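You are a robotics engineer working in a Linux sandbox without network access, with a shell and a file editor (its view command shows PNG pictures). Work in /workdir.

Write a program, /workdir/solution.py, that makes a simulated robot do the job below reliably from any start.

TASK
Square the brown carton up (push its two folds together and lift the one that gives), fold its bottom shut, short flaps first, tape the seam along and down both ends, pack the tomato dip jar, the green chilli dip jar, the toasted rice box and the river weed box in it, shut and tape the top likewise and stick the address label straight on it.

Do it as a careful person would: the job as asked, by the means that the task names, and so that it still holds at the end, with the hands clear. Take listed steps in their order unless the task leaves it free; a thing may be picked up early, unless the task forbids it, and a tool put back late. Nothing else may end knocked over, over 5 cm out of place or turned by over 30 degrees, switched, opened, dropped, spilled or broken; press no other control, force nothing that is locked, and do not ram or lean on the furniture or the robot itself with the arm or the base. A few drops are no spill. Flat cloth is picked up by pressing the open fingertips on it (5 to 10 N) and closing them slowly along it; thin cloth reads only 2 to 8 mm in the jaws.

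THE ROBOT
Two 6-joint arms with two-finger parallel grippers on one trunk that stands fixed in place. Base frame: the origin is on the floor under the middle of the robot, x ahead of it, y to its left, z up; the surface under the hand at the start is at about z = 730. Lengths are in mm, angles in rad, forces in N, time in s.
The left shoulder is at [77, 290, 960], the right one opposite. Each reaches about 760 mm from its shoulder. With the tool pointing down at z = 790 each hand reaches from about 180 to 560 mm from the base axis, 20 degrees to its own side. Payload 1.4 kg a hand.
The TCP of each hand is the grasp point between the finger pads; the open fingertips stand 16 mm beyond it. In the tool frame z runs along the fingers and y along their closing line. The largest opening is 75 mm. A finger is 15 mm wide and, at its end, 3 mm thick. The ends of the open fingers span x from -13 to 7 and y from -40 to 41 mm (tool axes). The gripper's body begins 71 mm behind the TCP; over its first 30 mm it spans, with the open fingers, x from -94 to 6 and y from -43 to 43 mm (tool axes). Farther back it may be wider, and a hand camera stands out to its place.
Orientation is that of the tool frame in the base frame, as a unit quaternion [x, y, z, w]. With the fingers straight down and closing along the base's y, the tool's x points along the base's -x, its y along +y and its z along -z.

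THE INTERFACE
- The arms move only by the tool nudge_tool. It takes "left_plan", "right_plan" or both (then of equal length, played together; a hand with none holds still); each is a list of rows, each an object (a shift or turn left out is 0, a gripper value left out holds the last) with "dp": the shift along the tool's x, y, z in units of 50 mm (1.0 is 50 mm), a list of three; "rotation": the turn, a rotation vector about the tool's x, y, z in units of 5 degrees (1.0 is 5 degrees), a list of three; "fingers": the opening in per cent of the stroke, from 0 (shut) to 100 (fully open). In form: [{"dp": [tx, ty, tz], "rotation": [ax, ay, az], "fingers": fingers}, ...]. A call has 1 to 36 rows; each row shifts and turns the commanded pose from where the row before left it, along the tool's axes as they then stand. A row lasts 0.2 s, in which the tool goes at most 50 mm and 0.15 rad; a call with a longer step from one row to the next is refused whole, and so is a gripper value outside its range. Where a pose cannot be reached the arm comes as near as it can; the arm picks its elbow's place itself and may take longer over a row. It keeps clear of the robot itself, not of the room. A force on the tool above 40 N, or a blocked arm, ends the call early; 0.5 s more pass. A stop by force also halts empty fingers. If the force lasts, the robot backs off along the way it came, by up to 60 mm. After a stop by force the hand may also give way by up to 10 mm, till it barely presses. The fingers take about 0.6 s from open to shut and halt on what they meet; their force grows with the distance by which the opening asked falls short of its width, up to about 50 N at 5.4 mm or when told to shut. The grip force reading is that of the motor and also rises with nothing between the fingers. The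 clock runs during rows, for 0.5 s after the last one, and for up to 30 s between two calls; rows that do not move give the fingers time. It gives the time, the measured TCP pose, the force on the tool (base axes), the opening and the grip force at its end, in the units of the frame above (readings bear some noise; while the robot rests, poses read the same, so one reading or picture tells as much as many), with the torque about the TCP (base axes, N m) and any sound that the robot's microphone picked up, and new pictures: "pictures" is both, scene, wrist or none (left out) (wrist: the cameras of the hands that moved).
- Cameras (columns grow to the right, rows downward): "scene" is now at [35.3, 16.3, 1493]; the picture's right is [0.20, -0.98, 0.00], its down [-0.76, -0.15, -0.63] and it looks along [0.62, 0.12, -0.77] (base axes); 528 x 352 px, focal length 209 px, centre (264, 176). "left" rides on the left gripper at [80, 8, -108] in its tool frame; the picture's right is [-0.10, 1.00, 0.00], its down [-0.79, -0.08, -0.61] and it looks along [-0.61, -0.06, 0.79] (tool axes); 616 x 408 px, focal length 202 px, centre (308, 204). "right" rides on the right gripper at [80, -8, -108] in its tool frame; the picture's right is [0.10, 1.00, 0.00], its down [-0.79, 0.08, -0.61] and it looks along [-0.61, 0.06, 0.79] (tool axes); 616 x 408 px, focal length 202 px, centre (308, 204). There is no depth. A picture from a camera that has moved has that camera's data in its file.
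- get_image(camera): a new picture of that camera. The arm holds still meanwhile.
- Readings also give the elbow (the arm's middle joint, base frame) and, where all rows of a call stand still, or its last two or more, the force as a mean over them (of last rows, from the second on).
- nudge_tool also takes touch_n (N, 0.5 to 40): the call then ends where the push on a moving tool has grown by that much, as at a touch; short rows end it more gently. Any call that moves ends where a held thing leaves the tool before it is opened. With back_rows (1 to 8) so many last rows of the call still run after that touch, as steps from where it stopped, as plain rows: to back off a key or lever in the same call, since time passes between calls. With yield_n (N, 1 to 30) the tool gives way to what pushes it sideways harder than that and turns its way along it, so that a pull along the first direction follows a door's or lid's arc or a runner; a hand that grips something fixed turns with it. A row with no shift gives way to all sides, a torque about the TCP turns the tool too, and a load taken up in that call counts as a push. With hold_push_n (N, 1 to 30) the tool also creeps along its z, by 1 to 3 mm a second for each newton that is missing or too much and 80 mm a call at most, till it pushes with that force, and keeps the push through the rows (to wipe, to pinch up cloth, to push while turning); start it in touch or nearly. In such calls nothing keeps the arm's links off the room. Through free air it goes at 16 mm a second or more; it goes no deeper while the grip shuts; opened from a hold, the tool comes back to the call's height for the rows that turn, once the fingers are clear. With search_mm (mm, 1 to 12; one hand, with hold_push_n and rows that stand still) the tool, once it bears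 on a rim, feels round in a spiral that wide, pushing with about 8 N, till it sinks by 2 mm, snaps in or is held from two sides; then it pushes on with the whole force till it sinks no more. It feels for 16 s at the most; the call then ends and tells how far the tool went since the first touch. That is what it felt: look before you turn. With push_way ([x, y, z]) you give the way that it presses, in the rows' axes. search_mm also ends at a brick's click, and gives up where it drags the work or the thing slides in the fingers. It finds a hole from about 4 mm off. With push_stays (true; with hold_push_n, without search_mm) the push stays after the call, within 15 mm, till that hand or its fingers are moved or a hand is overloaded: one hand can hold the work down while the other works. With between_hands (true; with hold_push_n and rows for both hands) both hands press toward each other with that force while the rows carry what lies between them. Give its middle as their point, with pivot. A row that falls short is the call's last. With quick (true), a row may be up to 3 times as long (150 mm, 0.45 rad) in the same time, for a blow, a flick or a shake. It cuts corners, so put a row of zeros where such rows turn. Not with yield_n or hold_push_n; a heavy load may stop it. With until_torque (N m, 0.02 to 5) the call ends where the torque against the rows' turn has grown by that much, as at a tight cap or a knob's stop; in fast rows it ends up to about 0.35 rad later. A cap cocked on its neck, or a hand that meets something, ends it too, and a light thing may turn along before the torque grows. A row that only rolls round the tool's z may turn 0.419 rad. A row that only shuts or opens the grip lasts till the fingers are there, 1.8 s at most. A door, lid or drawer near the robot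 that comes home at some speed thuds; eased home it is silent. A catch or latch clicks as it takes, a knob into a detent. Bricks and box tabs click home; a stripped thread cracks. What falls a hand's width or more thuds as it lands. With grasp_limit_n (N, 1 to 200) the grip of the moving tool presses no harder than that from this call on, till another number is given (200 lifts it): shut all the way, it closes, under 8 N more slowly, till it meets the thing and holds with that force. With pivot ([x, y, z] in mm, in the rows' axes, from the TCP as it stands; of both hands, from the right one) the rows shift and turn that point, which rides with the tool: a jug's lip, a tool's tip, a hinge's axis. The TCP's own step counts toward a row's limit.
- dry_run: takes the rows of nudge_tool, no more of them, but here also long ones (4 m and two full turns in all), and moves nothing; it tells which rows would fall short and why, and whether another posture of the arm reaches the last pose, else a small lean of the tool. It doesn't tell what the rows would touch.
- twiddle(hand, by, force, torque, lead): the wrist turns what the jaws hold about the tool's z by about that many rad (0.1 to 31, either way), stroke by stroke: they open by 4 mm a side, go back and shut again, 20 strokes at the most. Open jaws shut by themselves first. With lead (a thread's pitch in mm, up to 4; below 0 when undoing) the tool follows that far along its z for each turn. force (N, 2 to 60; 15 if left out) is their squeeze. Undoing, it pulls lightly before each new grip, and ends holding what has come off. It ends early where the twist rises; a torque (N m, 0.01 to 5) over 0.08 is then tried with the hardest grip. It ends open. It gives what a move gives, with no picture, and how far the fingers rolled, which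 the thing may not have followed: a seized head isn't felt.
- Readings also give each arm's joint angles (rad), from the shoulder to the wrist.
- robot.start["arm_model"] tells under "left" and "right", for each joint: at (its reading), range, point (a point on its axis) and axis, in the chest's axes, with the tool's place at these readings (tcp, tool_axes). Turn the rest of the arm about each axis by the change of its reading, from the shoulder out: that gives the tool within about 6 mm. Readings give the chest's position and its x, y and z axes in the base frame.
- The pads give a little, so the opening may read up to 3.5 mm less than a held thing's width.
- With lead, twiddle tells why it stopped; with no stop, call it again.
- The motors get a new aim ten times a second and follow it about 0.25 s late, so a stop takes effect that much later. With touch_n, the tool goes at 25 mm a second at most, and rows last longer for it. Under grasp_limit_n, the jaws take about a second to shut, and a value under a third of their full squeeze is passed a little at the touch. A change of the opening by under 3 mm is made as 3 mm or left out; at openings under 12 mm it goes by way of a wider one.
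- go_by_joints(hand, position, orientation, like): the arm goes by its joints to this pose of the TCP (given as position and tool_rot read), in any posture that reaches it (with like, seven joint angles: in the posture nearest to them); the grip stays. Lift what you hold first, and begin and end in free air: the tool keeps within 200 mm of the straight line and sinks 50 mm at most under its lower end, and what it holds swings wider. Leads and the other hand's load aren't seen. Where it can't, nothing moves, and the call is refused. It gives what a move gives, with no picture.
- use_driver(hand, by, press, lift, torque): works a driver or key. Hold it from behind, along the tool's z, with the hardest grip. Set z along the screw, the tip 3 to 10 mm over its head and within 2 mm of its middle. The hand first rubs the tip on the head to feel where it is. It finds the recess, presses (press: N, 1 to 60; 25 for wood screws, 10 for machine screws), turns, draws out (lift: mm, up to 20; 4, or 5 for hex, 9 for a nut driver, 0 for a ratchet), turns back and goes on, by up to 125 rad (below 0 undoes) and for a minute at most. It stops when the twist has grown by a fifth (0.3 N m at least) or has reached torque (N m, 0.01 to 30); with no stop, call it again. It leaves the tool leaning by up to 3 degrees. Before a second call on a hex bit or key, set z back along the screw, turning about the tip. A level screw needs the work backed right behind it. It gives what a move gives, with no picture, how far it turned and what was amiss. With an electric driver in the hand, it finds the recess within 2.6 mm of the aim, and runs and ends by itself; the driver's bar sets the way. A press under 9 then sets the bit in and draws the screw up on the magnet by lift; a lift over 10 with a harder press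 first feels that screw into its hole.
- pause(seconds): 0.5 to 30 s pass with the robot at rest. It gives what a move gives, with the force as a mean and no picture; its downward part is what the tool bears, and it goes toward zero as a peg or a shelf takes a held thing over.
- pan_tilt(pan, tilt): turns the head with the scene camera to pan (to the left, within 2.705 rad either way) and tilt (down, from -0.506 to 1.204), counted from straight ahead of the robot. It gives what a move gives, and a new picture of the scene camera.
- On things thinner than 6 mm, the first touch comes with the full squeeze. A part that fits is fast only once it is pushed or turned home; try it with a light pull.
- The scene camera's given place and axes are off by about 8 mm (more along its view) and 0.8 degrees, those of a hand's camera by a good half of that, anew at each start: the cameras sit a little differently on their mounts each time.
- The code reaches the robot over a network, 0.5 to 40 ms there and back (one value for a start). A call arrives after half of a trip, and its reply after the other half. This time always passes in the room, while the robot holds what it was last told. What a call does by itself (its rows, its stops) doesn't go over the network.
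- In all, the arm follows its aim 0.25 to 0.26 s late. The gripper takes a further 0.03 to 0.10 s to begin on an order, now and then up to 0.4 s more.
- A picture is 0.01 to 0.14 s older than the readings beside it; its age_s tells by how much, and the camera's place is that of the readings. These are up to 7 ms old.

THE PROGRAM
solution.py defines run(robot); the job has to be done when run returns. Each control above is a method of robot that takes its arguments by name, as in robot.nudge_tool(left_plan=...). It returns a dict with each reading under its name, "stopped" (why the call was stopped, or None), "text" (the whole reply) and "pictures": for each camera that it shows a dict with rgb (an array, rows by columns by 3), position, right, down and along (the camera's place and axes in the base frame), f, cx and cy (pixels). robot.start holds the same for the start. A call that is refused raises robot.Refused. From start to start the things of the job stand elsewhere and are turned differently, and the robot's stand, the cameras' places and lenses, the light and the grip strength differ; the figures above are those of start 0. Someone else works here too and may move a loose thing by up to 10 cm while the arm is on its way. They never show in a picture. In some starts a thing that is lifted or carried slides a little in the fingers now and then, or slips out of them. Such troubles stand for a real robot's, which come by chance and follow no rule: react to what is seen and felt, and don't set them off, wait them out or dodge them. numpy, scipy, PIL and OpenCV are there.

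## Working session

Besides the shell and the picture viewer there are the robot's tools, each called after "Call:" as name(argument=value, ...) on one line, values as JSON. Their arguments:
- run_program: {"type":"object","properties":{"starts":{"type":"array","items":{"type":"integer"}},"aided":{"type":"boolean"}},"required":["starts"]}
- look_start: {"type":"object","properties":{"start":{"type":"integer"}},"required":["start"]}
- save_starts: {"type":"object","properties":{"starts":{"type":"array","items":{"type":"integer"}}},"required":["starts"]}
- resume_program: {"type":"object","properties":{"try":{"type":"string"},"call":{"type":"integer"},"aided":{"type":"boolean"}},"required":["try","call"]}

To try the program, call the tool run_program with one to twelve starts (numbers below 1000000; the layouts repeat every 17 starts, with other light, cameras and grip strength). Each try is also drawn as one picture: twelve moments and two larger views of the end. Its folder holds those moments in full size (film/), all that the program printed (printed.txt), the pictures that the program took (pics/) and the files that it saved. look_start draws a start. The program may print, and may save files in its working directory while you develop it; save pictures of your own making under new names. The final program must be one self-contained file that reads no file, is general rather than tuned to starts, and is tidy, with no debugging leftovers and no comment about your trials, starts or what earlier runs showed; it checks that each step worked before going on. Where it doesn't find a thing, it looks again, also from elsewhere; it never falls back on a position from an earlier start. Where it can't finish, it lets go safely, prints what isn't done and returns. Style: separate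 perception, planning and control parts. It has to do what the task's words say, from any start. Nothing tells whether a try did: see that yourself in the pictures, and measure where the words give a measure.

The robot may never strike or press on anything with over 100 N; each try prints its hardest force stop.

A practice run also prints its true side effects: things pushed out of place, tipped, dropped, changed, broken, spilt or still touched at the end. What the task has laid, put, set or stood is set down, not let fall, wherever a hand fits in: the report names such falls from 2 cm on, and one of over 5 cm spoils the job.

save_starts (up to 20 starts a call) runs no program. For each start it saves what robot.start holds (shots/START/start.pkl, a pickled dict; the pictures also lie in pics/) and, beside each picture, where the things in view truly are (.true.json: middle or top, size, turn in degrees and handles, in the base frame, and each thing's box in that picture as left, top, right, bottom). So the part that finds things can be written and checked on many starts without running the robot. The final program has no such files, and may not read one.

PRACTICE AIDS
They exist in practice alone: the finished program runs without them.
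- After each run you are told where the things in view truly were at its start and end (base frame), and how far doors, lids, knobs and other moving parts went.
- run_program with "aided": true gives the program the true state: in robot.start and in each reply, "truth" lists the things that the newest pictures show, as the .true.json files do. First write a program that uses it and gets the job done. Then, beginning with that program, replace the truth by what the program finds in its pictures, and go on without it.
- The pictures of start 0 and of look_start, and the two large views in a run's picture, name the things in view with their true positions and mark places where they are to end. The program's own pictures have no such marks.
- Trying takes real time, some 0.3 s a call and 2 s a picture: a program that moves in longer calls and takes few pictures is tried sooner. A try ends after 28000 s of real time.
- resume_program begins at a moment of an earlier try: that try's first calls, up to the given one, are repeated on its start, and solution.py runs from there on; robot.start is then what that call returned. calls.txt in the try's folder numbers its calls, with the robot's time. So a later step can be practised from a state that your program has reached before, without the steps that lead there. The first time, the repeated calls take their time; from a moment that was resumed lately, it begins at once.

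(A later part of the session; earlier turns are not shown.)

```bash
cd /workdir && cat src/20_perception.py src/45_eyes.py
```

```text
# ======================================================================
# Perception: pictures, silhouettes and calibration
# ======================================================================

# The middle and the half width of each paint, in log(red / green) and log(blue / green).
PAINTS = {"table": (-0.20, -0.15, 0.12, 0.11), "card": (0.24, -0.40, 0.16, 0.27),
          "tape": (0.48, -0.90, 0.19, 0.36), "red": (1.15, -0.12, 0.50, 0.30),
          "green": (-0.65, -0.55, 0.35, 0.24), "yellow": (0.16, -1.10, 0.15, 0.48),
          "teal": (-0.90, 0.00, 0.46, 0.17), "white": (0.00, -0.04, 0.13, 0.16)}


class View:
    """One picture, with the camera's pose (x right, y down, z ahead)."""

    def __init__(self, name, picture):
        self.name, self.rgb = name, np.asarray(picture["rgb"])
        self.f, self.centre = picture["f"], vec(picture["cx"], picture["cy"])
        R = np.array([picture["right"], picture["down"], picture["along"]], float).T
        self.given = Pose(picture["position"], Rotation.from_matrix(R).as_matrix())
        self.pose, self.q, self.opening = self.given, None, None
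        self.cast, self.table_level = np.zeros(2), 135.0
        self.blockers, self.screens = np.zeros((0, 4)), []
        self.cache = {}

    def project(self, points, pose=None):
        local = (pose or self.pose).local(points)
        depth = local[..., 2]
        return local[..., :2] / np.maximum(depth, 8)[..., None] * self.f + self.centre, depth

    def at_height(self, pixels, z):
        flat = (np.asarray(pixels, float) - self.centre) / self.f
        rays = np.concatenate([flat, np.ones_like(flat[..., :1])], -1) @ self.pose.R.T
        return self.pose.p + rays * ((z - self.pose.p[2]) / np.minimum(rays[..., 2:], -1e-3))

    @staticmethod
    def sample(image, pixels, outside=np.nan):
        return map_coordinates(image, [pixels[..., 1] - 0.5, pixels[..., 0] - 0.5], order=1, cval=outside)

    def colours(self):
        if "colours" not in self.cache:
            self.cache["colours"] = cv2.GaussianBlur(self.rgb.astype(np.float32), (0, 0), 0.6)
        return self.cache["colours"]

    def chroma(self):
        logs = np.log(self.colours() + 4)
        return logs[..., [0, 2]] - logs[..., 1:2] - self.cast

    def likeness(self, *paints):
        """For each pixel, from 0 to 1, how much it looks like one of the paints."""
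        for paint in set(paints) - set(self.cache):
            off = (((self.chroma() - PAINTS[paint][:2]) / PAINTS[paint][2:]) ** 2).sum(-1)
            self.cache[paint] = (1 / (1 + off ** 3)).astype(np.float32)
            if paint == "white":
                self.cache[paint] *= np.clip(self.colours()[..., 1] / self.table_level * 3 - 2.2, 0, 1)
        return np.maximum.reduce([self.cache[paint] for paint in paints])

    def balance(self):
        """The camera's colour cast and its brightness, as the green table shows them."""
        chroma, level = self.chroma() - PAINTS["table"][:2], self.colours()[..., 1]
        cast = np.zeros(2)
        for width in (0.13, 0.08, 0.06):
            table = (norm(chroma - cast) < width) & (level > 60)
            if table.sum() < 400:
                return self.cast, self.table_level
            cast = np.median(chroma[table], 0)
        return self.cast + cast, float(np.median(level[table]))

    def sees(self, points, border=4):
        """Whether points lie in the picture with no screen and no part of the robot before them."""
        pixels, depth = self.project(points)
        free = (depth > 25) & (np.abs(pixels - self.centre) < self.centre - border).all(-1)
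        rays, balls = points - self.pose.p, self.blockers[:, :3] - self.pose.p
        free &= self.pose.p[0] + rays[..., 0] * np.clip(
            (self.pose.p[2] - PLATE_TOP) / np.maximum(-rays[..., 2], 1), 0, 1) > PLATE_FRONT + 4
        for screen in self.screens:
            free &= ~screen.hides(self.pose.p, points)
        along = unit(rays) @ balls.T
        aside = np.sqrt(np.maximum((balls ** 2).sum(1) - along ** 2, 0))
        hidden = (aside < self.blockers[:, 3] + 2) & (along > 0) & (along < norm(rays)[..., None] + 5)
        return free & ~hidden[..., norm(balls) > self.blockers[:, 3] + 15].any(-1)

    def share(self, points, *paints):
        """The part of some points that shows a paint, and the part of them that is in sight."""
        seen = self.sees(points)
        values = self.sample(self.likeness(*paints), self.project(points[seen])[0], 0)
        return (float((values > 0.5).mean()) if seen.any() else 0.0), float(seen.mean())


def derivative(function, values, h=1e-4):
    """The derivatives of an array function, one for each value along the first axis."""
    at = function(values)
    return np.array([(function(values + h * e) - at) / h for e in np.eye(len(values))]).reshape(-1, *at.shape)


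class Sighting:
    """The outer silhouette of some convex bodies in one view, and the edges found near it."""

    def __init__(self, view, pose, bodies, paints, reach):
        self.view, self.pose = view, pose
        self.trace(bodies)
        self.pixels, depth = view.project(self.points, pose)
        self.scale = view.f / np.maximum(depth, 25)
        self.shifts, self.found = np.zeros(len(depth)), np.zeros(len(depth), bool)
        self.good = self.found
        if len(depth):
            self.seek(paints, np.clip(reach * np.median(self.scale), 2, 45))

    def trace(self, bodies):
        """Set points along the silhouette; each is a blend of two of the bodies' vertices."""
        vertices = np.vstack(bodies)
        pixels, depth = self.view.project(vertices, self.pose)
        ends, owners = [], []
        for k, first in enumerate(np.cumsum([0] + [len(body) for body in bodies[:-1]])):
            hull = first + cv2.convexHull(np.float32(pixels[first:first + len(bodies[k])]), returnPoints=False)[:, 0]
            ends += zip(hull, np.roll(hull, -1))
            owners += [k] * len(hull)
        (a, b), owners = np.array(ends).T, np.array(owners)
        length = norm(pixels[b] - pixels[a]) + 1e-9
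        normals = (pixels[b] - pixels[a])[:, ::-1] * (1, -1) / length[:, None]
        step = 2.5 if self.view.name == "scene" else 5.0
        counts = np.minimum(length / step + 0.75, 60).astype(int) * (np.minimum(depth[a], depth[b]) > 8)
        edge = np.repeat(np.arange(len(a)), counts)
        part = (np.arange(len(edge)) - np.repeat(np.cumsum(counts) - counts, counts) + 0.5) / counts[edge]
        blend = np.eye(len(vertices))[a[edge]] * (1 - part[:, None]) + np.eye(len(vertices))[b[edge]] * part[:, None]
        points = blend @ vertices
        outside = self.view.project(points, self.pose)[0] + 2.5 * normals[edge]
        beyond = outside @ normals.T - (pixels[a] * normals).sum(1)
        covered = (np.maximum.reduceat(beyond, np.unique(owners, return_index=True)[1], 1) < 1).any(1)
        keep = ~covered & self.view.sees(points)
        self.blend, self.points, self.normals = blend[keep], points[keep], normals[edge][keep]

    def seek(self, paints, reach):
        """Find across the silhouette where the paint ends, then the exact place of that edge."""
        offsets = np.arange(-round(reach) - 2, round(reach) + 2.1, 0.5)
        line = self.pixels[:, None] + offsets[:, None] * self.normals[:, None]
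        profile = self.view.sample(self.view.likeness(*paints), line)
        steps = np.nan_to_num(profile[:, :-8] + profile[:, 2:-6] - profile[:, 6:-2] - profile[:, 8:]) / 2
        best = np.argmax(steps - 0.2 * np.abs(offsets[4:-4]) / reach, 1)
        rows, window = np.arange(len(best))[:, None], best[:, None] + np.arange(9)
        colours = np.stack([self.view.sample(channel, line[rows, window], 0)
                            for channel in np.moveaxis(self.view.colours(), -1, 0)], -1)
        contrast = colours[:, :1] - colours[:, -1:]
        cover = ((colours - colours[:, -1:]) * contrast).sum(-1) / ((contrast ** 2).sum(-1) + 1e-3)
        self.shifts = offsets[best] + 0.5 * (np.clip(cover, -0.2, 1.2).sum(1) - 0.5)
        self.found = steps[rows[:, 0], best] > 0.4

    def gradients(self, pose, points):
        """How each point's picture moves outward as the point moves in the room."""
        local = pose.local(points)
        depth = np.maximum(local[:, 2:], 8)
        along = -(self.normals * local[:, :2]).sum(1, keepdims=True) / depth
        return np.hstack([self.normals, along]) * self.view.f / depth @ pose.R.T

    def by_camera(self, pose, points):
        """The same for the camera's shift and turn, both in base axes."""
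        gradients = self.gradients(pose, points)
        return np.hstack([-gradients, -cross(points - pose.p, gradients)])


def leeway(shift, turn, lift=0.2, tilt=0.1):
    """How far a thing's pose may be off: in mm and degrees, along the table and off it."""
    return vec(shift, shift, lift, *np.radians([tilt, tilt, turn]))


class Fit:
    """A thing, changed till its silhouette lies on the edges in some views.

    The spread tells how far each of its values may be off, and the reach how far (mm)
    edges are sought at first. Each view's camera may give a little, too."""
    VIEW_SPREAD = leeway(1.0, 0.2, 1.0, 0.2)

    def __init__(self, views, thing, spread, reach, view_spread=VIEW_SPREAD):
        count = len(spread)
        prior = np.diag(1 / np.concatenate([spread, *[view_spread] * len(views)]) ** 2)
        x = np.zeros(len(prior))
        for reach in [*np.geomspace(reach, 4, 2 + int(3 * np.log(reach / 4))), 4]:
            bodies = thing.changed(x[:count]).bodies()
            motions = derivative(lambda change: np.vstack(thing.changed(change).bodies()), x[:count])
            self.sightings, J = [], []
            for i, view in enumerate(views):
                own = slice(count + 6 * i, count + 6 * i + 6)
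                sighting = Sighting(view, twisted(view.pose, x[own]), bodies, thing.paints, reach)
                rows = np.zeros((len(sighting.points), len(x)))
                rows[:, :count] = (sighting.blend @ motions * sighting.gradients(
                    sighting.pose, sighting.points)).sum(-1).T
                rows[:, own] = sighting.by_camera(sighting.pose, sighting.points)
                self.sightings.append(sighting)
                J.append(rows)
            x, errors, self.information = self.solve(x, np.vstack(J), prior, reach)
        self.change, self.cameras = x[:count], x[count:].reshape(-1, 6)
        self.thing = thing.changed(self.change)
        for sighting, own in zip(self.sightings, np.split(errors, np.cumsum([len(rows) for rows in J]))):
            sighting.good = sighting.found & (np.abs(own) < 1 + 1.2 * sighting.scale)
        self.count = sum(sighting.good.sum() for sighting in self.sightings)
        self.quality = self.count / (len(errors) + 3)

    def solve(self, x, J, prior, reach):
        shifts, found, scale = (np.concatenate([getattr(sighting, name) for sighting in self.sightings])
                                for name in ("shifts", "found", "scale"))
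        width = 0.4 + scale * reach / 6
        step = np.zeros(len(x))
        for loose in (4, 2, 1, 1):
            weights = found / (1 + ((J @ step - shifts) / (loose * width)) ** 2) ** 1.5 / (2 * width ** 2)
            information = J.T @ (J * weights[:, None]) + prior
            step = np.linalg.solve(information, J.T @ (weights * shifts) - prior @ x)
        return x + step, J @ step - shifts, information

    def doubt(self):
        """How far each value may still be off."""
        return np.sqrt(np.diag(np.linalg.inv(self.information)))[:len(self.change)]


def shut_fingertip(view, guess):
    """The pixel of the shut fingers' tip, or None."""
    left, top = guess.astype(int) - (22, 22)
    patch = view.rgb[top:top + 56, left:left + 45].astype(np.float32).max(2)
    finger = np.percentile(patch[-6:], 15)
    ground = np.median(patch[:12])
    if ground < finger + 50 or np.percentile(patch[:8], 2) < (ground + finger) / 2:
        return None
    cover = np.clip((ground - patch) / (ground - finger), 0, 1)
    labels = cv2.connectedComponents((cover > 0.5).astype(np.uint8))[1]
    blob = labels == labels[-1, np.argmax(cv2.blur(cover, (9, 1))[-1])]
    row = np.argmax(blob.any(1))
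    if not 6 < row < 42 or blob[row + 8].sum() > 16:
        return None
    columns = np.nonzero(blob[row + 1:row + 7])[1]
    column = int(round(columns.mean()))
    return vec(left + columns.mean() + 0.5, top + row + 2 - cover[row - 2:row + 2, column].sum())


class Calibration:
    """Fits both arms' errors and all cameras' mounts to views of things on the table."""
    SCENE_SPREAD = leeway(6, 0.8, 14, 0.8)
    SEEN_TIP = vec(5.0, 0, 16)
    HOME = vec(0, 0.45, 1.45, 1.25, 1.57, 0)
    PARTS = {"left": slice(0, 15), "right": slice(15, 30), "scene": slice(30, 36)}

    def __init__(self, models):
        self.models, self.scene = models, np.zeros(6)

    def camera(self, view, values=None):
        if view.name == "scene":
            values = self.scene if values is None else values
            return view.given * Pose(values[:3], exp_rot(values[3:]))
        model = self.models[view.name]
        return model.camera(view.q, model.calibration if values is None else values)

    def place(self, view):
        """Give a view its calibrated pose; a hand in its own picture moves with it."""
        pose = self.camera(view)
        if view.name != "scene":
            view.blockers[:, :3] = (pose * view.pose.inverse())(view.blockers[:, :3])
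        view.pose = pose

    def fit(self, views, things, doubt):
        """Calibrate cameras that may be off by doubt (mm) and put the things right.

        Returns the views that were of use."""
        matches = []
        for view in views:
            fits = [Fit([view], thing, leeway(min(doubt, 4), 1), 2.5 * doubt + 4, leeway(doubt, doubt / 4, doubt, doubt / 4))
                    for thing in things]
            found = [(k, fit.sightings[0], fit.thing.pose.local(fit.sightings[0].points))
                     for k, fit in enumerate(fits) if fit.count > 12 and fit.quality > 0.6]
            matches += [(view, found)] * bool(found)
        tips = {hand: [shut_fingertip(view, view.project(self.SEEN_TIP, model.given_mount)[0])
                       for view in views if view.name == hand and view.opening < 1]
                for hand, model in self.models.items()}
        x = np.concatenate([*[model.calibration for model in self.models.values()], self.scene])
        for _ in range(4):
            step = self.step(x, [thing.pose for thing in things], matches, tips)
            x -= step[:36]
            for thing, (dx, dy, turn) in zip(things, step[36:].reshape(-1, 3)):
                thing.pose = twisted(thing.pose, -vec(dx, dy, 0, 0, 0, turn))
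        for hand, model in self.models.items():
            model.calibration = x[self.PARTS[hand]].copy()
        self.scene = x[self.PARTS["scene"]].copy()
        for view in views:
            self.place(view)
        return [view for view, _ in matches]

    def step(self, x, poses, matches, tips):
        spread = np.concatenate([ArmModel.SPREAD, ArmModel.SPREAD, self.SCENE_SPREAD])
        H = np.diag(1 / np.concatenate([spread, [100, 100, 0.5] * len(poses)]) ** 2)
        g = np.concatenate([x / spread ** 2, np.zeros(3 * len(poses))])
        for view, found in matches:
            part, rows = self.PARTS[view.name], []
            pose = self.camera(view, x[part])
            by_values = derivative(lambda values: twist(pose, self.camera(view, values)), x[part]).T
            for k, sighting, local in found:
                points = poses[k](local)
                errors = ((view.project(points, pose)[0] - sighting.pixels) * sighting.normals).sum(1) - sighting.shifts
                gradients, by_camera = sighting.gradients(pose, points), sighting.by_camera(pose, points)
                J = np.zeros((len(points), len(g)))
                J[:, part] = by_camera @ by_values
                J[:, 36 + 3 * k:39 + 3 * k] = np.column_stack([gradients[:, :2], cross(points - poses[k].p, gradients)[:, 2]])
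                rows.append((np.column_stack([by_camera * Fit.VIEW_SPREAD, errors, J])
                             / (0.7 + sighting.scale[:, None]))[sighting.good])
            noise, errors, J = np.split(np.vstack(rows), [6, 7], 1)
            both = np.hstack([errors, J])
            both = both.T @ (both - noise @ np.linalg.solve(noise.T @ noise + np.eye(6), noise.T @ both))
            both /= 1 + max(0, both[0, 0] / len(errors) - 0.3)
            H += both[1:, 1:]
            g += both[1:, 0]
        for hand, model in self.models.items():
            part = self.PARTS[hand]
            found = [tip for tip in tips[hand] if tip is not None]
            view = next((view for view, _ in matches if view.name == hand), None)

            def extra(values):
                shift = model.chain.forward(self.HOME + values[:6]).p - model.chain.forward(self.HOME).p
                errors = (shift + values[6:9]) / 5
                if view is None or len(found) < 2:
                    return errors
                pixel = view.project(self.SEEN_TIP, model.mount(values))[0]
                return np.concatenate([errors, (pixel - np.median(found, 0)) / 0.7])
            J = derivative(extra, x[part]).T
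            H[part, part] += J.T @ J
            g[part] += J.T @ extra(x[part])
        return np.linalg.solve(H, g)


class Eyes:
    """Takes pictures and keeps the world up to date with them."""
    HEAD = ((-0.25, 0.95), (0.3, 0.85), (-0.8, 1.0))

    def __init__(self, rig, world):
        self.rig, self.world = rig, world

    def screened(self, views, name):
        for view in views:
            view.screens = self.world.solids("table", "surroundings", "label feeder", name)
        return views

    def allowed(self, name):
        """A test for places at which a thing of that name may be."""
        others = self.world.solids("table", "surroundings", "carton", name)
        return lambda point: self.world.table.in_use(point) and (
            name == "address label" or distance(others, vec(*point[:2], TABLE + 20)) > 0)

    def search(self, view, thing):
        fit = search(self.screened([view], thing.name)[0], thing, self.allowed(thing.name))
        return fit and fit.thing

    def fit(self, views, thing, spread=leeway(10, 6), reach=20):
        """The thing near where it is thought to be, or None."""
        fit = Fit(self.screened(views, thing.name), thing, spread, reach)
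        return fit if fit.quality > 0.6 and fit.count > 10 else None

    def find(self, thing, *arms, spread=leeway(10, 6)):
        """A thing as some hands' cameras and the scene camera show it now, or None."""
        views = [self.rig.look(arm.name) for arm in arms]
        fit = self.fit(views, thing, spread) if views and not isinstance(thing, Carton) else None
        if fit is None or fit.count < 25:
            views.append(self.rig.look("scene"))
            fit = self.fit(views, thing, spread)
        for view in views[::-1] * (fit is None):
            guess = self.search(view, thing)
            fit = guess and self.fit(views, guess, spread)
            if fit:
                break
        return fit and self.world.put(fit.thing)

    def refresh(self):
        """Note which of the loose things that the scene camera sees have been moved."""
        view = self.rig.look("scene")
        for name in ("tape gun", *[good.name for good in GOODS]):
            if name in self.world.things and not self.fit([view], self.world[name], leeway(3, 3), 8):
                self.world.put(self.search(view, self.world[name]) or self.world[name])

    def find_among(self, guesses):
        """The carton in that one of some states, the likeliest first, which the scene camera bears out best. Or None."""
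        view, found = self.screened([self.rig.look("scene")], "carton")[0], []
        for rank, guess in enumerate(guesses):
            rough = search(view, guess, self.allowed("carton"), range(-45, 46, 9))
            fits = [self.fit([view], start, Carton.LOOSE) for start in [guess] + ([rough.thing] if rough else [])]
            found += [(fit.quality - 0.02 * rank, fit.thing) for fit in fits if fit]
        return self.world.put(best_of(found, "see the carton")[0]) if found else None

    def check_grip(self, arm):
        """See how a thing has slid in the fingers. Tells whether it was seen there."""
        thing, hold = arm.holds
        if arm.lost_hold:
            raise Trouble(f"the {thing.name} slipped out of the fingers")
        arm.held = None
        views = [self.rig.look(arm.name), self.rig.look("scene")]
        expected = Gripped(thing, hold.pose, arm.pose)
        fit = self.fit(views, expected, thing.SLIP, 14)
        arm.take(thing.at((fit.thing if fit else expected).pose), hold)
        return fit is not None

    def taped_share(self, camera, end, side):
        """The part of an end's seam (side 0), or of its tail on the right (-1) or the left (1) wall, that shows tape.

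        Tape is less blue than the card beside it, in any light."""
        view = self.rig.look(camera)
        fit = self.fit([view], self.world["carton"], leeway(4, 2), 10)
        seam = (fit.thing if fit else self.world["carton"]).seam(end)
        x, y, z = grid([side * Carton.HALF[0]], (-12, 12), range(-12, -37, -8)) if side else grid(range(-90, 91, 10), (-12, 12), [0])
        track, beside = seam(np.column_stack([x, y, z])), seam(np.column_stack([x, 4 * y, z]))
        seen, warmth = view.sees(track) & view.sees(beside), -np.diff(view.chroma())[..., 0]
        if seen.mean() < 0.5:
            raise Trouble("the tape could not be seen")
        track, beside = (view.sample(warmth, view.project(points[seen])[0]) for points in (track, beside))
        return np.mean(track - np.median(beside) > 0.17)

    def find_table(self):
        """Find the table and what can be seen on it. Returns the picture."""
        for pan, tilt in self.HEAD:
            self.rig.call("pan_tilt", pan=pan, tilt=tilt)
            view = self.rig.look("scene")
            try:
                self.world.set_table(Table(view))
            except Trouble:
                continue
            for kind in (Carton(), Gun(), Label(), *GOODS):
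                self.discover(view, kind)
            return view
        raise Trouble("the table was not found")

    def discover(self, view, kind):
        thing = self.search(view, kind)
        if isinstance(thing, Carton):
            thing = right_way_round(view, thing)
        if isinstance(thing, Label):
            thing = thing.at(thing.pose * Pose(R=rz(180 * (thing.pose.R[:, 1] @ self.world.table.pose.R[:, 0] < 0))))
            self.world.put(thing.feeder())
        return thing and self.world.put(thing)

    def calibrate(self, first, views):
        """Calibrate with the things that stayed put from a first scene picture to now. False if the carton did not."""
        last, things = self.rig.look("scene"), []
        for name in ("carton", "tape gun", "address label", *[good.name for good in GOODS]):
            fits = [name in self.world.things and self.fit([view], self.world[name]) for view in (first, last)]
            if all(fits) and np.all(np.less(fits[0].thing.pose.gap(fits[1].thing.pose), (4, 0.1))):
                things.append(self.world[name])
            elif name == "carton":
                return False
        views, before = [first, *views], first.pose
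        first.screens = []
        if len(self.rig.calibration.fit(views, things[:1], 18)) < 0.6 * len(views):
            return False
        for thing in things[1:]:
            thing.pose = Pose(first.at_height(first.project(thing.pose.p, before)[0], thing.pose.p[2]), thing.pose.R)
        for doubt in (5, 2):
            self.rig.calibration.fit(views, things, doubt)
        if "address label" in self.world.things:
            self.world.put(self.world["address label"].feeder())
        for arm in self.rig.arms.values():
            arm.q_goal = arm.model.true_joints(arm.q_command)
        return True
```

```bash
cd /workdir && cat src/50_hands.py src/36_closing.py src/38_packing.py src/64_packing.py lib.py devh.py
```

```text
class Hands:
    """The moves that all steps are made of."""

    def __init__(self, rig):
        self.rig, self.left, self.right = rig, rig.left, rig.right
        self.world, self.origins = World(), {}
        self.eyes, self.plan = Eyes(rig, self.world), LabellingPlanner(self.world, rig.left, rig.right)

    def move(self, arm, way, **options):
        self.rig.move(**{arm.name: way}, **options)

    def move_all(self, ways, **options):
        self.rig.move(**{arm.name: way for arm, way in ways.items()}, **options)

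    def bear(self, legs, **options):
        self.rig.bear(**{arm.name: leg for arm, leg in legs.items()}, **options)

    def go(self, arm, to, opening=None, **room):
        """Take a hand through free air to a pose or a posture."""
        q = to if isinstance(to, np.ndarray) else arm.model.inverse(to)[0]
        widest = arm.opening if opening is None else max(opening, arm.opening)
        if np.abs(q - arm.q_goal).max() < 0.01 and opening is None:
            return
        space = self.plan.space(arm, widest, **room)
        if arm.held is None:
            space.held = np.vstack([hand_balls(part * widest)[:FINGER_BALLS] for part in (0, 0.5)])
        way = space.route(arm.q_goal, q)
        self.move(arm, [Go(posture, opening) for posture in way], speed=230, spin=0.7)
        if arm.adrift or np.abs(arm.q_goal - arm.q + arm.trim).max() > 0.02 or arm.trim.any():
            self.rig.anchor(arm)

    def park(self, *arms):
        for arm in arms:
            self.go(arm, Planner.PARKS[arm.name])

    def locate(self, thing, *arms, **options):
        """A thing as it is now. If it is not seen, the hands make way and then look for it themselves."""
        seen = self.eyes.find(thing, *arms, **options)
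        idle = [arm for arm in (self.right, self.left) if not arm.busy]
        if not seen and idle:
            self.park(*idle)
            seen = self.eyes.find(thing, **options)
        for arm in idle * (not seen):
            for q in self.plan.lookouts(arm, thing.pose.p, 2, (220, 380), 30):
                self.go(arm, q)
                seen = seen or self.eyes.find(thing, arm, **options)
            self.park(arm)
            if seen:
                break
        if not seen:
            raise Trouble(f"the {thing.name} was not found")
        return seen

    def approach(self, name, plan, **options):
        """Bring hands to their places before a thing, anew if it is then seen elsewhere.

        The plan takes the thing and gives what was chosen, and a function that gives for
        the thing a waypoint for each hand. Returns the thing and what was chosen."""
        for _ in range(4):
            thing = self.world[name]
            chosen, hover = plan(thing)
            legs = hover(thing)
            self.park(*[arm for arm in (self.left, self.right) if arm is not next(iter(legs)) and not arm.busy])
            for arm, leg in legs.items():
                self.go(arm, leg.to, leg.opening)
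            goals = [arm.q_goal for arm in legs]
            seen = self.locate(thing, *legs, **options)
            length, angle = thing.pose.gap(seen.pose)
            if length < 14 and angle < 0.14 and all(arm.q_goal is q for arm, q in zip(legs, goals)):
                self.move_all(hover(seen), speed=80)
                self.rig.settle(*legs)
                return seen, chosen
        raise Trouble(f"the {name} does not stay in its place")

    def drag(self, start, goal, touches, force):
        """Press fingertips on a thing that they hover over, and lead its frame from a start to a goal."""
        def legs(frame, height, pushes):
            return {arm.name: Go(touch.pose(frame, height * Z), push=pushes[arm], at=touch.tip) for arm, touch in touches.items()}
        weight = {arm: -force * Z for arm in touches}
        self.rig.move(**legs(start, 0, {arm: 0 * Z for arm in touches}), speed=50)
        self.rig.bear(**legs(start, 0, weight))
        count = 1 + int(max(norm(goal(touch.point) - start(touch.point)) for touch in touches.values()) / 30)
        frames = [slide(start, goal, part) for part in np.linspace(0, 1, count + 1)]
        friction = dict.fromkeys(touches, 0.4 * force)
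        for before, after in zip(frames, frames[1:]):
            ways = {arm: unit(after(touch.point) - before(touch.point) + 1e-6 * X) for arm, touch in touches.items()}
            self.rig.move(**legs(after, 0, {arm: weight[arm] + friction[arm] * ways[arm] for arm in touches}), speed=80)
            for arm, touch in touches.items():
                friction[arm] = np.clip(friction[arm] + 0.7 * arm.error(touch.tip) @ ways[arm], 0, force)
        self.rig.bear(**{arm.name: Go(arm.pose, push=0 * Z, at=touch.tip) for arm, touch in touches.items()})
        self.move_all({arm: arm.goal.moved(30 * Z) for arm in touches})

    def grasp(self, thing, hold):
        """Close in on a thing that the hand hovers before, and grip it."""
        arm, pose = hold.arm, thing.pose * hold.pose
        self.move(arm, pose.backed(20), speed=110)
        self.rig.settle(arm, within=1.5, tries=1)
        self.move(arm, pose, speed=60)
        self.rig.grip(arm, 0, grasp_limit_n=thing.SQUEEZE)

    def pick(self, thing, hold):
        arm = hold.arm
        self.grasp(thing, hold)
        if abs(arm.width - thing.GIRTH) > 8:
            self.release(hold)
            raise Trouble(f"the grip missed the {thing.name}")
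        arm.take(thing, Hold(arm, hold.pose, min(hold.opening, 64), hold.way_in))
        self.origins[thing.name] = self.world.things.pop(thing.name).pose
        self.move(arm, arm.pose.moved(30 * Z), speed=80)

    def set_down(self, arm, goal, height=30):
        """Carry what a hand holds to a pose and let it go there."""
        thing, hold = arm.holds
        pose = goal * hold.settled(0.5)
        self.go(arm, pose.moved(height * Z))
        self.rig.settle(arm, within=1.5)
        self.move(arm, pose.moved(-3 * Z), speed=50)
        arm.unload()
        self.move(arm, pose)
        self.release(hold)
        return self.world.put(thing.at(goal))

    def lift_off(self, arm, touch):
        """Ease a pressing fingertip and raise it."""
        self.bear({arm: Go(arm.pose, push=0 * Z, at=touch.tip)})
        self.move(arm, arm.goal.moved(30 * Z))

    def release(self, hold):
        arm = hold.arm
        self.rig.grip(arm, hold.opening)
        arm.holds = arm.held = None
        arm.unload()
        self.move(arm, arm.goal.backed(hold.way_in), speed=110)

    def grip_card(self, hold):
        self.rig.grip(hold.arm, 0, grasp_limit_n=Carton.SQUEEZE)
        if not 1.0 < hold.arm.width < 6:
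            self.release(hold)
            raise Trouble("the grip missed the flap")
        hold.arm.holds = (self.world["carton"], hold)


class Fold:
    """Shut fingertips on the face of a short flap, at some place along its hinge."""
    TIP = FINGER[:4].mean(0)

    def __init__(self, wall, end, along, R):
        self.wall, self.end, self.along, self.R = wall, end, along, R

    def pose(self, carton, angle, gap=0):
        """The tool's pose with the flap at an angle."""
        flap = carton.flap(self.wall, self.end, angle)
        depth = (apply(np.swapaxes(self.R, -1, -2), flap.R[:, 2]) @ (FINGER[:4] - self.TIP).T).max(-1)
        place = np.broadcast_arrays(self.along, np.interp(angle, (90, 135), (55, 64)), -Carton.CARD / 2 - depth - gap)
        return tip_pose(flap(np.stack(place, -1)), self.R, self.TIP)


class ClosingPlanner(Planner):
    """Plans the folding and the taping of the carton's upper end."""
    CREASED, HELD_DOWN, OVERBENT, TUCKED, TURNED = 92.0, 97.0, 146.0, 48.0, 76.0

    def leftward(self, wall, end):
        """The sign of the way to the left along a long flap."""
        carton = self.world["carton"]
        return -np.sign(carton.flap(wall, end).R[:, 0] @ carton.pose.R[:, 0])

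    def flap_aims(self, wall, end, alongs):
        """Places along a flap, which count away from the robot or to the right, with tool turns and their costs."""
        carton = self.world["carton"]
        along, pitch, swing, roll = grid(alongs, range(-6, 43, 6), range(-36, 37, 6), range(-120, 121, 15))
        flap, away = carton.flap(wall, end, 0), carton.flap(Carton.long_walls(end)[0], end, 0).R[:, 2]
        R = down(heading(flap.p - self.right.model.chain.base), pitch) @ rx(swing) @ rz(roll)
        cost = 0.5 * (1 + R[:, 2, 2]) + np.abs(roll) / 900 + np.abs(along - alongs[0]) / 100
        return np.sign(flap.R[:, 0] @ (away + carton.pose.R[:, 0])) * along, R, cost

    def bent_demand(self, wall, end, angle, poses):
        """The right hand's fingers may touch a flap at an angle, and nothing else. Short flaps give way under a long one."""
        covered = {(short, end): 135 for short in ("left", "right") if wall in Carton.long_walls(end)}
        carton = self.world["carton"].folded({(wall, end): angle, **covered})
        panels = {key: panel.placed(carton.pose) for key, panel in carton.panels().items()}
        space = self.space(self.right, 0, skip=[carton.name], other=self.left.balls() if self.left.busy else None)
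        space.near = [panels.pop((wall, end))]
        space.solids += panels.values()
        return Demand(space, [poses], 10, 0.2)

    def crease(self, wall, end):
        """The flat end of the right fingertips across the edge of a flap, which they take down by weight alone."""
        carton = self.world["carton"]
        along, R, cost = self.flap_aims(wall, end, (30, 50, 70, 85) if wall in Carton.long_walls(end) else (0,))
        inward = carton.flap(wall, end, 0).R[:, 2]
        cost += 2 * (R[:, :, 1] @ inward) ** 2 + 6 * R[:, 2, 0] ** 2
        touch = Touch(np.column_stack([along, 0 * along + Carton.FLAP, 0 * along - Carton.CARD / 2]), R, Fold.TIP)
        demands = [self.bent_demand(wall, end, angle, touch.pose(carton.flap(wall, end, angle)))
                   for angle in np.linspace(carton.flaps[wall, end], self.CREASED, 4)]
        row = choose(f"crease the {wall} flap", demands, cost)
        return Touch(touch.point[row], R[row], touch.tip)

    def fold(self, wall, end, target, alongs):
        """How the right hand pushes a creased flap further. If it is to hold it, it leaves room for turning the far flap."""
        carton, far = self.world["carton"], Carton.long_walls(end)[1]
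        along, R, cost = self.flap_aims(wall, end, alongs)
        folds = Fold(wall, end, along, R)
        demands = [self.bent_demand(wall, end, angle, folds.pose(carton, angle))
                   for angle in np.linspace(carton.flaps[wall, end], target, 5)]
        for angle in (20, self.TUCKED) * (target == self.HELD_DOWN):
            turned = carton.folded({(far, end): angle})
            space = Space(self.right.model, 0, [turned.panels()[far, end].placed(carton.pose)],
                          other=self.left.balls([turned.flap(far, end) * self.left.holds[1].pose]))
            demands.append(Demand(space, [folds.pose(carton, target)], 10, 0.2))
        row = choose(f"fold the {wall} flap", demands, cost)
        return Fold(wall, end, along[row], R[row])

    def flap_turn(self, wall, end):
        """The left hand's hold on the left end of a long flap, by which it turns the flap down."""
        carton = self.world["carton"].folded({("left", end): 60})
        slant, flip = grid(range(60, 91, 5), (0, 180))
        grips = self.flap_grips(self.leftward(wall, end) * 85, -self.leftward(wall, end) * slant, flip, 60)
        way = [carton.flap(wall, end, angle) * grips for angle in (None, 42, self.TURNED)]
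        demands = [Demand(self.space(self.left, 30, put=[carton], other=None), [way[0].backed(55), way[0]], 6, 0.15),
                   Demand(self.space(self.left, 20, skip=[carton.name], other=None), way + [way[1].backed(55)], 10, 0.15)]
        return Hold(self.left, grips[choose("turn a long flap down", demands, np.abs(slant - 85) / 60)], 30, 55)


class PackingPlanner(TapingPlanner):
    """Plans how the right hand puts the goods into the carton. They keep to the left, out of the right flap's sweep.

    The hand is nearly as long as the carton: its body has to pass the right flap's edge, and later its camera the left one's.
    So a slot is a place on the floor, and the places over which the good is lowered at first and at last."""
    SLOTS = {"tomato dip jar": ((-77, 46), (-67, 40), (-67, 40)), "green chilli dip jar": ((-77, -28), (-67, -24), (-67, -24)),
             "toasted rice box": ((0, 43), (-16, 38), (2, 38)), "river weed box": ((0, -14), (-16, -14), (2, -14))}
    DESCENT = ((195, 20), (140, 12), (100, 4), (75, 0), (65, 0), (35, 0), (8, 0))

    def way_in(self, good, goal):
        """A good's poses from over the carton down to its goal, which is in the frame of the carton's floor.

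        High up, the hand cannot point straight down, so the good leans toward the robot at first."""
        floor, (slot, first, last) = self.world["carton"].floor(), vec(*self.SLOTS[good.name])
        return [floor * Pose(goal.p + (*((first if height > 70 else last) - slot), height), rx(lean) @ goal.R)
                for height, lean in self.DESCENT] + [floor * goal]

    def packing_grips(self, good):
        """The grip that fits best into the carton, in each of a good's like turns, and the good's goal with each.

        The hand tilts to lift its camera over the left flap, and leans away from the long wall. The other flaps give a little."""
        carton, (x, y), (half_width, _, half_height) = self.world["carton"], self.SLOTS[good.name][0], good.shape[0].half
        jar = isinstance(good, Jar)
        tilt, lean, yaw = grid((3, 6, 9, 12, 15), range(-8, 13, 4), range(-30, 31, 10) if jar else (0,))
        grips = Pose(np.tile((0, 0 if jar else 6, 2 * half_height - 1), (len(tilt), 1)), down(90, -tilt))
        goals = Pose(np.column_stack([0 * lean + x, 0 * lean + y, half_width * np.abs(sin(lean))]), rx(np.sign(y) * lean) @ rz(yaw - 90))
        giving = carton.folded({(wall, "top"): -9 for wall in ("front", "right", "back")})
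        space = self.space(self.right, 45, skip=[carton.name, good.name], other=None)
        space.solids += [panel.placed(carton.pose) for (_, end), panel in giving.panels().items() if end != "bottom"]
        space.solids += [solid.placed(carton.floor()) for packed in self.world.packed for solid in packed.solids()]
        way = [pose * grips for pose in self.way_in(good, goals)]
        wrist = Space(self.right.model, 45, [], carton.solids(), free_balls=len(hand_balls(0)))
        demands = [Demand(space, way[:-1], 16, 0.15), Demand(space, way[-1:], 3, 0.15), Demand(wrist, way[-1:], 20, 0.15)]
        row = choose(f"pack the {good.name}", demands, np.abs(lean) / 100 + tilt / 200)
        turns = Pose(R=rz(np.arange(0, 360, 20 if jar else 180)))
        return turns * grips[row], goals[row] * turns.inverse()

    def packing(self, good):
        """The hold and the goal for a good, or None if it cannot be taken in that way where it is."""
< truncated lines 265-284 >
...not take it where it is."""
        self.keep_in_place("top")
        for _ in range(6):
            good = self.world[name]
            if self.carton.contains(good):
                return self.world.pack(good)
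            fetched = self.fetch(good, self.plan.packing)
            if fetched:
                self.put_in(*fetched)
            elif not (self.carry(good, self.plan.staging) or self.get_at(good, self.plan.work_room(self.place))):
                break
        raise Trouble(f"the {name} is not in the carton")

    def put_in(self, arm, goal):
        """Lower the good that a hand holds to its goal on the carton's floor, and look at it there."""
        good, hold = arm.holds
        self.go(arm, self.plan.way_in(good, goal)[0] * hold.pose)
        self.rig.settle(arm)
        self.eyes.check_grip(arm)
        floor = self.locate(self.carton, arm, spread=Carton.LOOSE).floor()
        way = [pose * hold.pose for pose in self.plan.way_in(good, goal)]
        self.move(arm, way[0])
        for pose in way[1:-1]:
            if arm.lag[2] < -14:
                raise Trouble(f"something is in the way of the {good.name}")
            self.rig.settle(arm, within=2, tries=1)
            self.move(arm, pose, speed=70)
        self.move(arm, way[-1].moved(4 * Z), speed=30)
        arm.unload()
        self.move(arm, Go())
        if arm.lost_hold:
            raise Trouble(f"the {good.name} slipped out of the fingers")
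        self.rig.grip(arm, good.GIRTH + 10)
        arm.holds = arm.held = None
        self.move(arm, [way[-1].moved(30 * Z), *way[2::-1]], speed=110)
        self.eyes.find(self.world.put(good.at(floor * Pose(goal.p * (1, 1, 0), rz(heading(goal.R[:, 0]))))), arm)
import glob,pickle,sys,time,json,warnings
warnings.filterwarnings('ignore')
exec(''.join(open(f).read() for f in sorted(glob.glob('/workdir/src/*.py')))+open('/workdir/devh.py').read())
def views(run):
    out=[]
    for d in pickle.load(open(glob.glob(f'/workdir/runs/{run}*/views.pkl')[0],'rb')):
        v=object.__new__(View); v.screens=[]; vars(v).update(unplain(d)); v.cache={}; out.append(v)
    return out
def job(run,mark):
    """a Job in the state of a run's mark, without a robot"""
    global RESUME
    RESUME=(glob.glob(f'/workdir/runs/{run}*')[0].split('/')[-1],mark)
    class R: start=None
    return DevJob(R())
def rect(v,F,xr,yr,z=0,sc=3,g=20):
    """picture of view v on plane z of frame F; x right, y up"""
    xs=np.arange(xr[0],xr[1],1/sc); ys=np.arange(yr[1],yr[0],-1/sc)
    P=np.stack([*np.meshgrid(xs,ys),np.full((len(ys),len(xs)),z)],-1)
    uv=(v.project(F(P))[0]-.5).astype(np.float32)
    im=cv2.remap(np.ascontiguousarray(v.rgb[...,::-1]),uv[...,0],uv[...,1],cv2.INTER_CUBIC)
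    if not g: return im
    ov=im.copy()
    for x in range(int(np.ceil(xr[0]/g))*g,int(xr[1]),g):
        u=int((x-xr[0])*sc); cv2.line(ov,(u,0),(u,im.shape[0]),(0,255,255),1); cv2.putText(im,str(x),(u+1,10),0,.35,(255,0,0))
    for y in range(int(np.ceil(yr[0]/g))*g,int(yr[1]),g):
        u=int((yr[1]-y)*sc); cv2.line(ov,(0,u),(im.shape[1],u),(0,255,255),1); cv2.putText(im,str(y),(0,u-1),0,.35,(255,0,0))
    return cv2.addWeighted(ov,.25,im,.75,0)
def draw(f,i=0,sc=2,pad=15):
    s=f.sightings[i]; im=cv2.resize(s.view.rgb[...,::-1],None,fx=sc,fy=sc,interpolation=cv2.INTER_CUBIC)
    for p,g,fo,t in zip(s.pixels,s.good,s.found,s.pixels+s.shifts[:,None]*s.normals):
        cv2.circle(im,tuple(((p*sc-.5)*4).astype(int).tolist()),4,(0,255,255) if g else (0,0,255) if fo else (255,0,0),-1,cv2.LINE_AA,2)
    if not len(s.pixels): return im
    lo=np.maximum(s.pixels.min(0)-pad,0)*sc; hi=(s.pixels.max(0)+pad)*sc
    return im[int(lo[1]):int(hi[1]),int(lo[0]):int(hi[0])]
def sheet(ims,cols,w,h,out='/workdir/pics/a.png'):
    o=[]
    for im in ims:
        k=min(w/im.shape[1],h/im.shape[0]); im=cv2.resize(np.ascontiguousarray(im),None,fx=k,fy=k,interpolation=cv2.INTER_AREA if k<1 else cv2.INTER_CUBIC)[:h,:w]; c=np.zeros((h,w,3),np.uint8); c[:im.shape[0],:im.shape[1]]=im; o.append(c)
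    o+=[o[0]*0]*(-len(o)%cols); cv2.imwrite(out,np.vstack([np.hstack(o[i:i+cols]) for i in range(0,len(o),cols)]))
def world(s):
    w=World(); vars(w).update(unplain(pickle.load(open('/workdir/worlds.pkl','rb'))[s])); return w
def planner(s):
    st=pickle.load(open(f'/workdir/shots/{s}/start.pkl','rb')); L,R=Arm('left',st),Arm('right',st); ARMS.update(left=L,right=R)
    for a in (L,R): a.q_goal=a.model.inverse(Planner.PARKS[a.name])[0]
    return LabellingPlanner(world(s),L,R)
def topmap(w,extra=(),title='',k=.3,pts=()):
    def px(p): return np.stack([(380-p[...,1])*k,(860-p[...,0])*k],-1).astype(np.int32)
    im=np.full((int(760*k),int(1060*k),3),255,np.uint8)
    def poly(P,col,t=1): cv2.polylines(im,[cv2.convexHull(px(P))],True,col,t,cv2.LINE_AA)
    cv2.fillConvexPoly(im,cv2.convexHull(px(w.table.pose(np.c_[Solid.CORNERS[:,:2]*w.table.half,np.zeros(8)]))),(215,240,215))
    f,sp=w.table.leaflet; cv2.line(im,*[tuple(px(f((0,y,0))).tolist()) for y in(-sp/2,sp/2)],(0,0,0),2)
    for so in extra: poly(so.vertices(),(230,170,170))
    for n,t in w.things.items():
        if n in('table','surroundings'): continue
        col=(0,0,255) if 'tomato' in n else (0,160,0) if 'chilli' in n else (0,190,220) if 'rice' in n else (160,160,0) if 'weed' in n else (30,90,160) if n=='carton' else (100,100,100)
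        for so in t.solids(): poly(so.vertices(),col,2 if t.name in [g.name for g in GOODS] else 1)
    for p in pts: cv2.circle(im,tuple(px(p).tolist()),1,(255,0,255),-1)
    for y in(300,-300): cv2.circle(im,tuple(px(vec(110,y)).tolist()),4,(0,0,0),-1)
    cv2.putText(im,str(title),(5,18),0,.6,(0,0,0),2); cv2.rectangle(im,(0,0),(im.shape[1]-1,im.shape[0]-1),(0,0,0)); return im
def fk(s,mark='fail'):
    """planner in the state of a fake run's mark"""
    P=planner(s); vars(P.world).update(unplain(pickle.load(open(f'/tmp/fk/snaps{s}.pkl','rb'))[mark]['world'])); return P


# ---------------------------------------------------------------- dev only
import pickle, os, sys, time, traceback
np.set_printoptions(precision=1, suppress=True, linewidth=200)
KEEP = ("command", "q_command", "q_goal", "lead", "push", "trim", "fingers", "load", "held", "holds", "adrift", "told_fingers", "read_pose", "q_read", "force", "width")
LOG, ARMS = [], {}


def plain(o):
    if isinstance(o, Arm): return ("Arm", o.name)
    if isinstance(o, Pose): return ("Pose", o.p.copy(), o.R.copy())
    if isinstance(o, dict): return {k: plain(v) for k, v in o.items()}
    if isinstance(o, (list, tuple)): return type(o)(plain(v) for v in o)
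    if hasattr(o, "__dict__") and type(o).__name__ in globals(): return ("Obj", type(o).__name__, plain(vars(o)))
    return copy.deepcopy(o)


def unplain(o):
    if isinstance(o, tuple) and o and isinstance(o[0], str):
        if o[0] == "Arm": return ARMS[o[1]]
        if o[0] == "Pose": return Pose(o[1], o[2])
        if o[0] == "Obj":
            x = object.__new__(globals()[o[1]]); vars(x).update(unplain(o[2])); return x
    if isinstance(o, dict): return {k: unplain(v) for k, v in o.items()}
    if isinstance(o, (list, tuple)): return type(o)(unplain(v) for v in o)
    return o


def log(*a): LOG.append(f"[{DevRig.n}] " + " ".join(map(str, a)))
def say(*a): log(*a); print(LOG[-1])


def describe(t):
    if t is None: return "None"
    o = f"{t.name[:6]} {t.pose.p.round(0)} yaw {heading(t.pose.R[:, 0]):.0f}"
    if isinstance(t, Carton):
        o += f" Y{(100 * t.pose.R[:, 1]).round(0)} sh {t.shear:.0f} " + " ".join(f"{w[0].upper()}{e[0]}={a:.0f}" for (w, e), a in t.flaps.items() if abs(a) > 2.5)
    return o


def true_carton(seen):
    T = {tuple(k.split()[2:4]): t for k, t in seen.items() if k.startswith("brown carton") and "inside" not in k}
    if len(T) < 3: return None
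    c = Carton(Pose(), 90)
    for k, t in T.items():
        if k in c.flaps: c.flaps[k] = t["now"]
        if k[1:] == ("wall",): c.shear = 180 - t["now"] if k[0] == "back" else t["now"]
    P = c.panels(); A = [P[k or ("front", "wall")].pose.p for k in T]; B = [t["centre"] for t in T.values()]
    for k, t in T.items():
        if k in c.flaps: A.append(c.flap(*k).p); B.append(t["pivot"])
    A, B = np.array(A), np.array(B, float)
    R = Rotation.align_vectors(B - B.mean(0), A - A.mean(0))[0].as_matrix()
    return c.at(Pose(B.mean(0) - R @ A.mean(0), R))


class DevRig(Rig):
    n = 0

    def __init__(self, robot):
        super().__init__(robot); ARMS.update(self.arms); self.views, self.seen = [], {}

    def call(self, control, **k):
        r = super().call(control, **k); DevRig.n += 1; self.last = r
        if r.get("truth"): self.seen = {t["name"]: t for t in r["truth"]}
        for l in r["text"].split("\n"):
            if l and not l.startswith(("stopped", "taken", "time", "left_", "right_", "chest", "head", "pictures", "left joints", "right joints", "truth")) and "so far" not in l: log("   >>", l[:200])
        if r.get("stopped"): log("   STOP", r["stopped"][:200])
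        return r

    def play(self, steps, options):
        try: super().play(steps, options)
        finally: log("    ", *[f"{a.name[0].upper()} {a.pose(FINGERTIP).round(0)} lag{(a.goal(FINGERTIP) - a.pose(FINGERTIP)).round(0)}" + f" p{a.push.round(0)} F{a.force.round(0)}" * bool(a.push.any()) + f" w{a.width:.1f}" + f" J{np.abs(a.q_command - a.q_read).max():.2f}@{np.abs(a.q_command - a.q_read).argmax()}" * bool(np.abs(a.q_command - a.q_read).max() > .11) for a in steps])

    def look(self, camera):
        v = super().look(camera)
        self.views.append(plain(dict({k: x for k, x in vars(v).items() if k != "cache"}, n=self.n, truth=self.last.get("truth"))))
        return v


class DevJob(Job):
    def __init__(self, robot):
        real, self.snaps = robot.start, {}
        self.S = int(os.getcwd().split("start")[-1].split("/")[0]) if "start" in os.getcwd() else START
        if RESUME:
            self.snaps = pickle.load(open(f"/workdir/runs/{RESUME[0].replace('*', str(self.S))}/snaps.pkl", "rb"))
            robot.start = self.snaps["start"]
        self.snaps["start"] = robot.start
        super().__init__(DevRig(robot)); robot.start = real
        if RESUME:
            s = unplain(self.snaps[RESUME[1]]); DevRig.n = s["n"]
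            self.snaps = {k: v for k, v in self.snaps.items() if k == "start" or v["n"] <= s["n"]}
            for h, a in self.rig.arms.items(): vars(a).update(s[h]); a.model.calibration = s["cal"][h]
            self.rig.calibration.scene = s["cal"]["scene"]; vars(self.world).update(s["world"]); vars(self).update(s["job"])
        find = self.eyes.find

        def logged(thing, *arms, **k):
            seen = find(thing, *arms, **k); t = ""
            if isinstance(thing, Carton): t = describe(true_carton(self.rig.seen))
            else: t = [(v["centre"], v["yaw"], v["tilt"]) for n, v in self.rig.seen.items() if n.endswith(thing.name)]
            log("find", [a.name for a in arms], describe(seen), "| moved", seen and (seen.pose.p - thing.pose.p).round(0), "| TRUE", t)
            return seen
        self.eyes.find = logged

    def mark(self, name, loud=True):
        s = {h: {k: getattr(a, k) for k in KEEP} for h, a in self.rig.arms.items()}
        s.update(n=DevRig.n, cal={"scene": self.rig.calibration.scene, **{h: a.model.calibration for h, a in self.rig.arms.items()}}, world=vars(self.world),
                 job={k: v for k, v in vars(self).items() if k not in ("rig", "left", "right", "world", "eyes", "plan", "snaps", "S", "_names") and not callable(v) or isinstance(v, Pose)})
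        self.snaps[name] = plain(s); (say if loud else log)("==", name)

    MARKS = "survey square up1 fold1 tape1 up2 tomato chilli rice weed fold2 tape2 stuck label".split()

    def steps(self):
        steps = super().steps(); self._names = {s[0]: m for s, m in zip(steps, self.MARKS)}
        return steps[self.MARKS.index(RESUME[1]) + 1 if RESUME else 0:self.MARKS.index(STOP) + 1 if STOP else None]

    def persist(self, words, method, *details):
        def logged(*a):
            try: return method(*a)
            except Exception as e:
                log(traceback.format_exc()) if not isinstance(e, Trouble) else 0
                log("!!", self._names.get(words, words), repr(e)[:150], *[f"{f.name}:{f.lineno}" for f in traceback.extract_tb(e.__traceback__)[1:]])
                if self.attempt + 1 >= TRIES: raise SystemExit
                raise
        done = super().persist(words, logged, *details)
        if done and words in self._names: self.mark(self._names[words], False)
        return done

    def peek(self, tag="", cam="scene"):
        self.rig.look(cam); log(tag, "TRUE", describe(true_carton(self.rig.seen)))

    def save(self):
        pickle.dump(self.snaps, open("snaps.pkl", "wb")); pickle.dump(self.rig.views, open("views.pkl", "wb"))
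        open("log.txt", "w").write("\n".join(LOG) + "\n"); print("calls", DevRig.n)


def _trace(cls, *names):
    for name in names:
        def wrapped(self, *a, _f=getattr(cls, name), _n=name, **k):
            t = time.process_time(); r = _f(self, *a, **k)
            log("plan", _n, f"{time.process_time() - t:.1f}s", brief(r)); return r
        setattr(cls, name, wrapped)


def brief(r):
    if isinstance(r, Pose): return f"<{r.p.round(0)} x{(100 * r.R[:, 0]).round(0)} z{(100 * r.R[:, 2]).round(0)}>"
    if isinstance(r, Hold): return f"Hold({r.arm.name} {brief(r.pose)} {r.opening})"
    if isinstance(r, Touch): return f"Touch({r.point} z{(100 * r.R[:, 2]).round(0)} x{(100 * r.R[:, 0]).round(0)})"
    if isinstance(r, Fold): return f"Fold({r.wall} {r.along} z{(100 * r.R[:, 2]).round(0)} x{(100 * r.R[:, 0]).round(0)})"
    if isinstance(r, Stroke): return f"Stroke({brief(r.hold)} {r.last[0][2]})"
    if isinstance(r, dict): return " ".join(brief(v) for v in r.values())
    if isinstance(r, (list, tuple)): return " ".join(brief(v) for v in r)
    return str(r)


_trace(ClosingPlanner, "crease", "fold", "flap_turn")
_trace(PackingPlanner, "packing", "staging")
_trace(LabellingPlanner, "label_grip", "dab")
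_trace(Eyes, "taped_share", "check_grip")
_trace(TapingPlanner, "stroke", "gun_turn", "steadying", "shutting")
_trace(Planner, *[n for n, f in vars(Planner).items() if callable(f) and not isinstance(f, staticmethod) and n not in
                  ("__init__", "other", "space", "lookouts", "press", "picks", "free_spots", "fold_demands", "squaring_room", "work_room", "pick_demand", "carry", "retreat", "stopovers", "tipping")])


def run(robot):
    j = DevJob(robot)
    try: main(j)
    except SystemExit:
        print([l for l in LOG if "!!" in l][-1]); j.snaps["fail"] = dict(n=DevRig.n, world=plain(vars(j.world)))
    except Exception as e:
        log(traceback.format_exc()); say("!!", repr(e), *[f"{f.name}:{f.lineno}" for f in traceback.extract_tb(e.__traceback__)[2:]])
        j.snaps["fail"] = dict(n=DevRig.n, world=plain(vars(j.world)))
    finally: j.save()


def main(j): say("undone", j.do())


RESUME = STOP = None
TRIES = 9
START = 5
```

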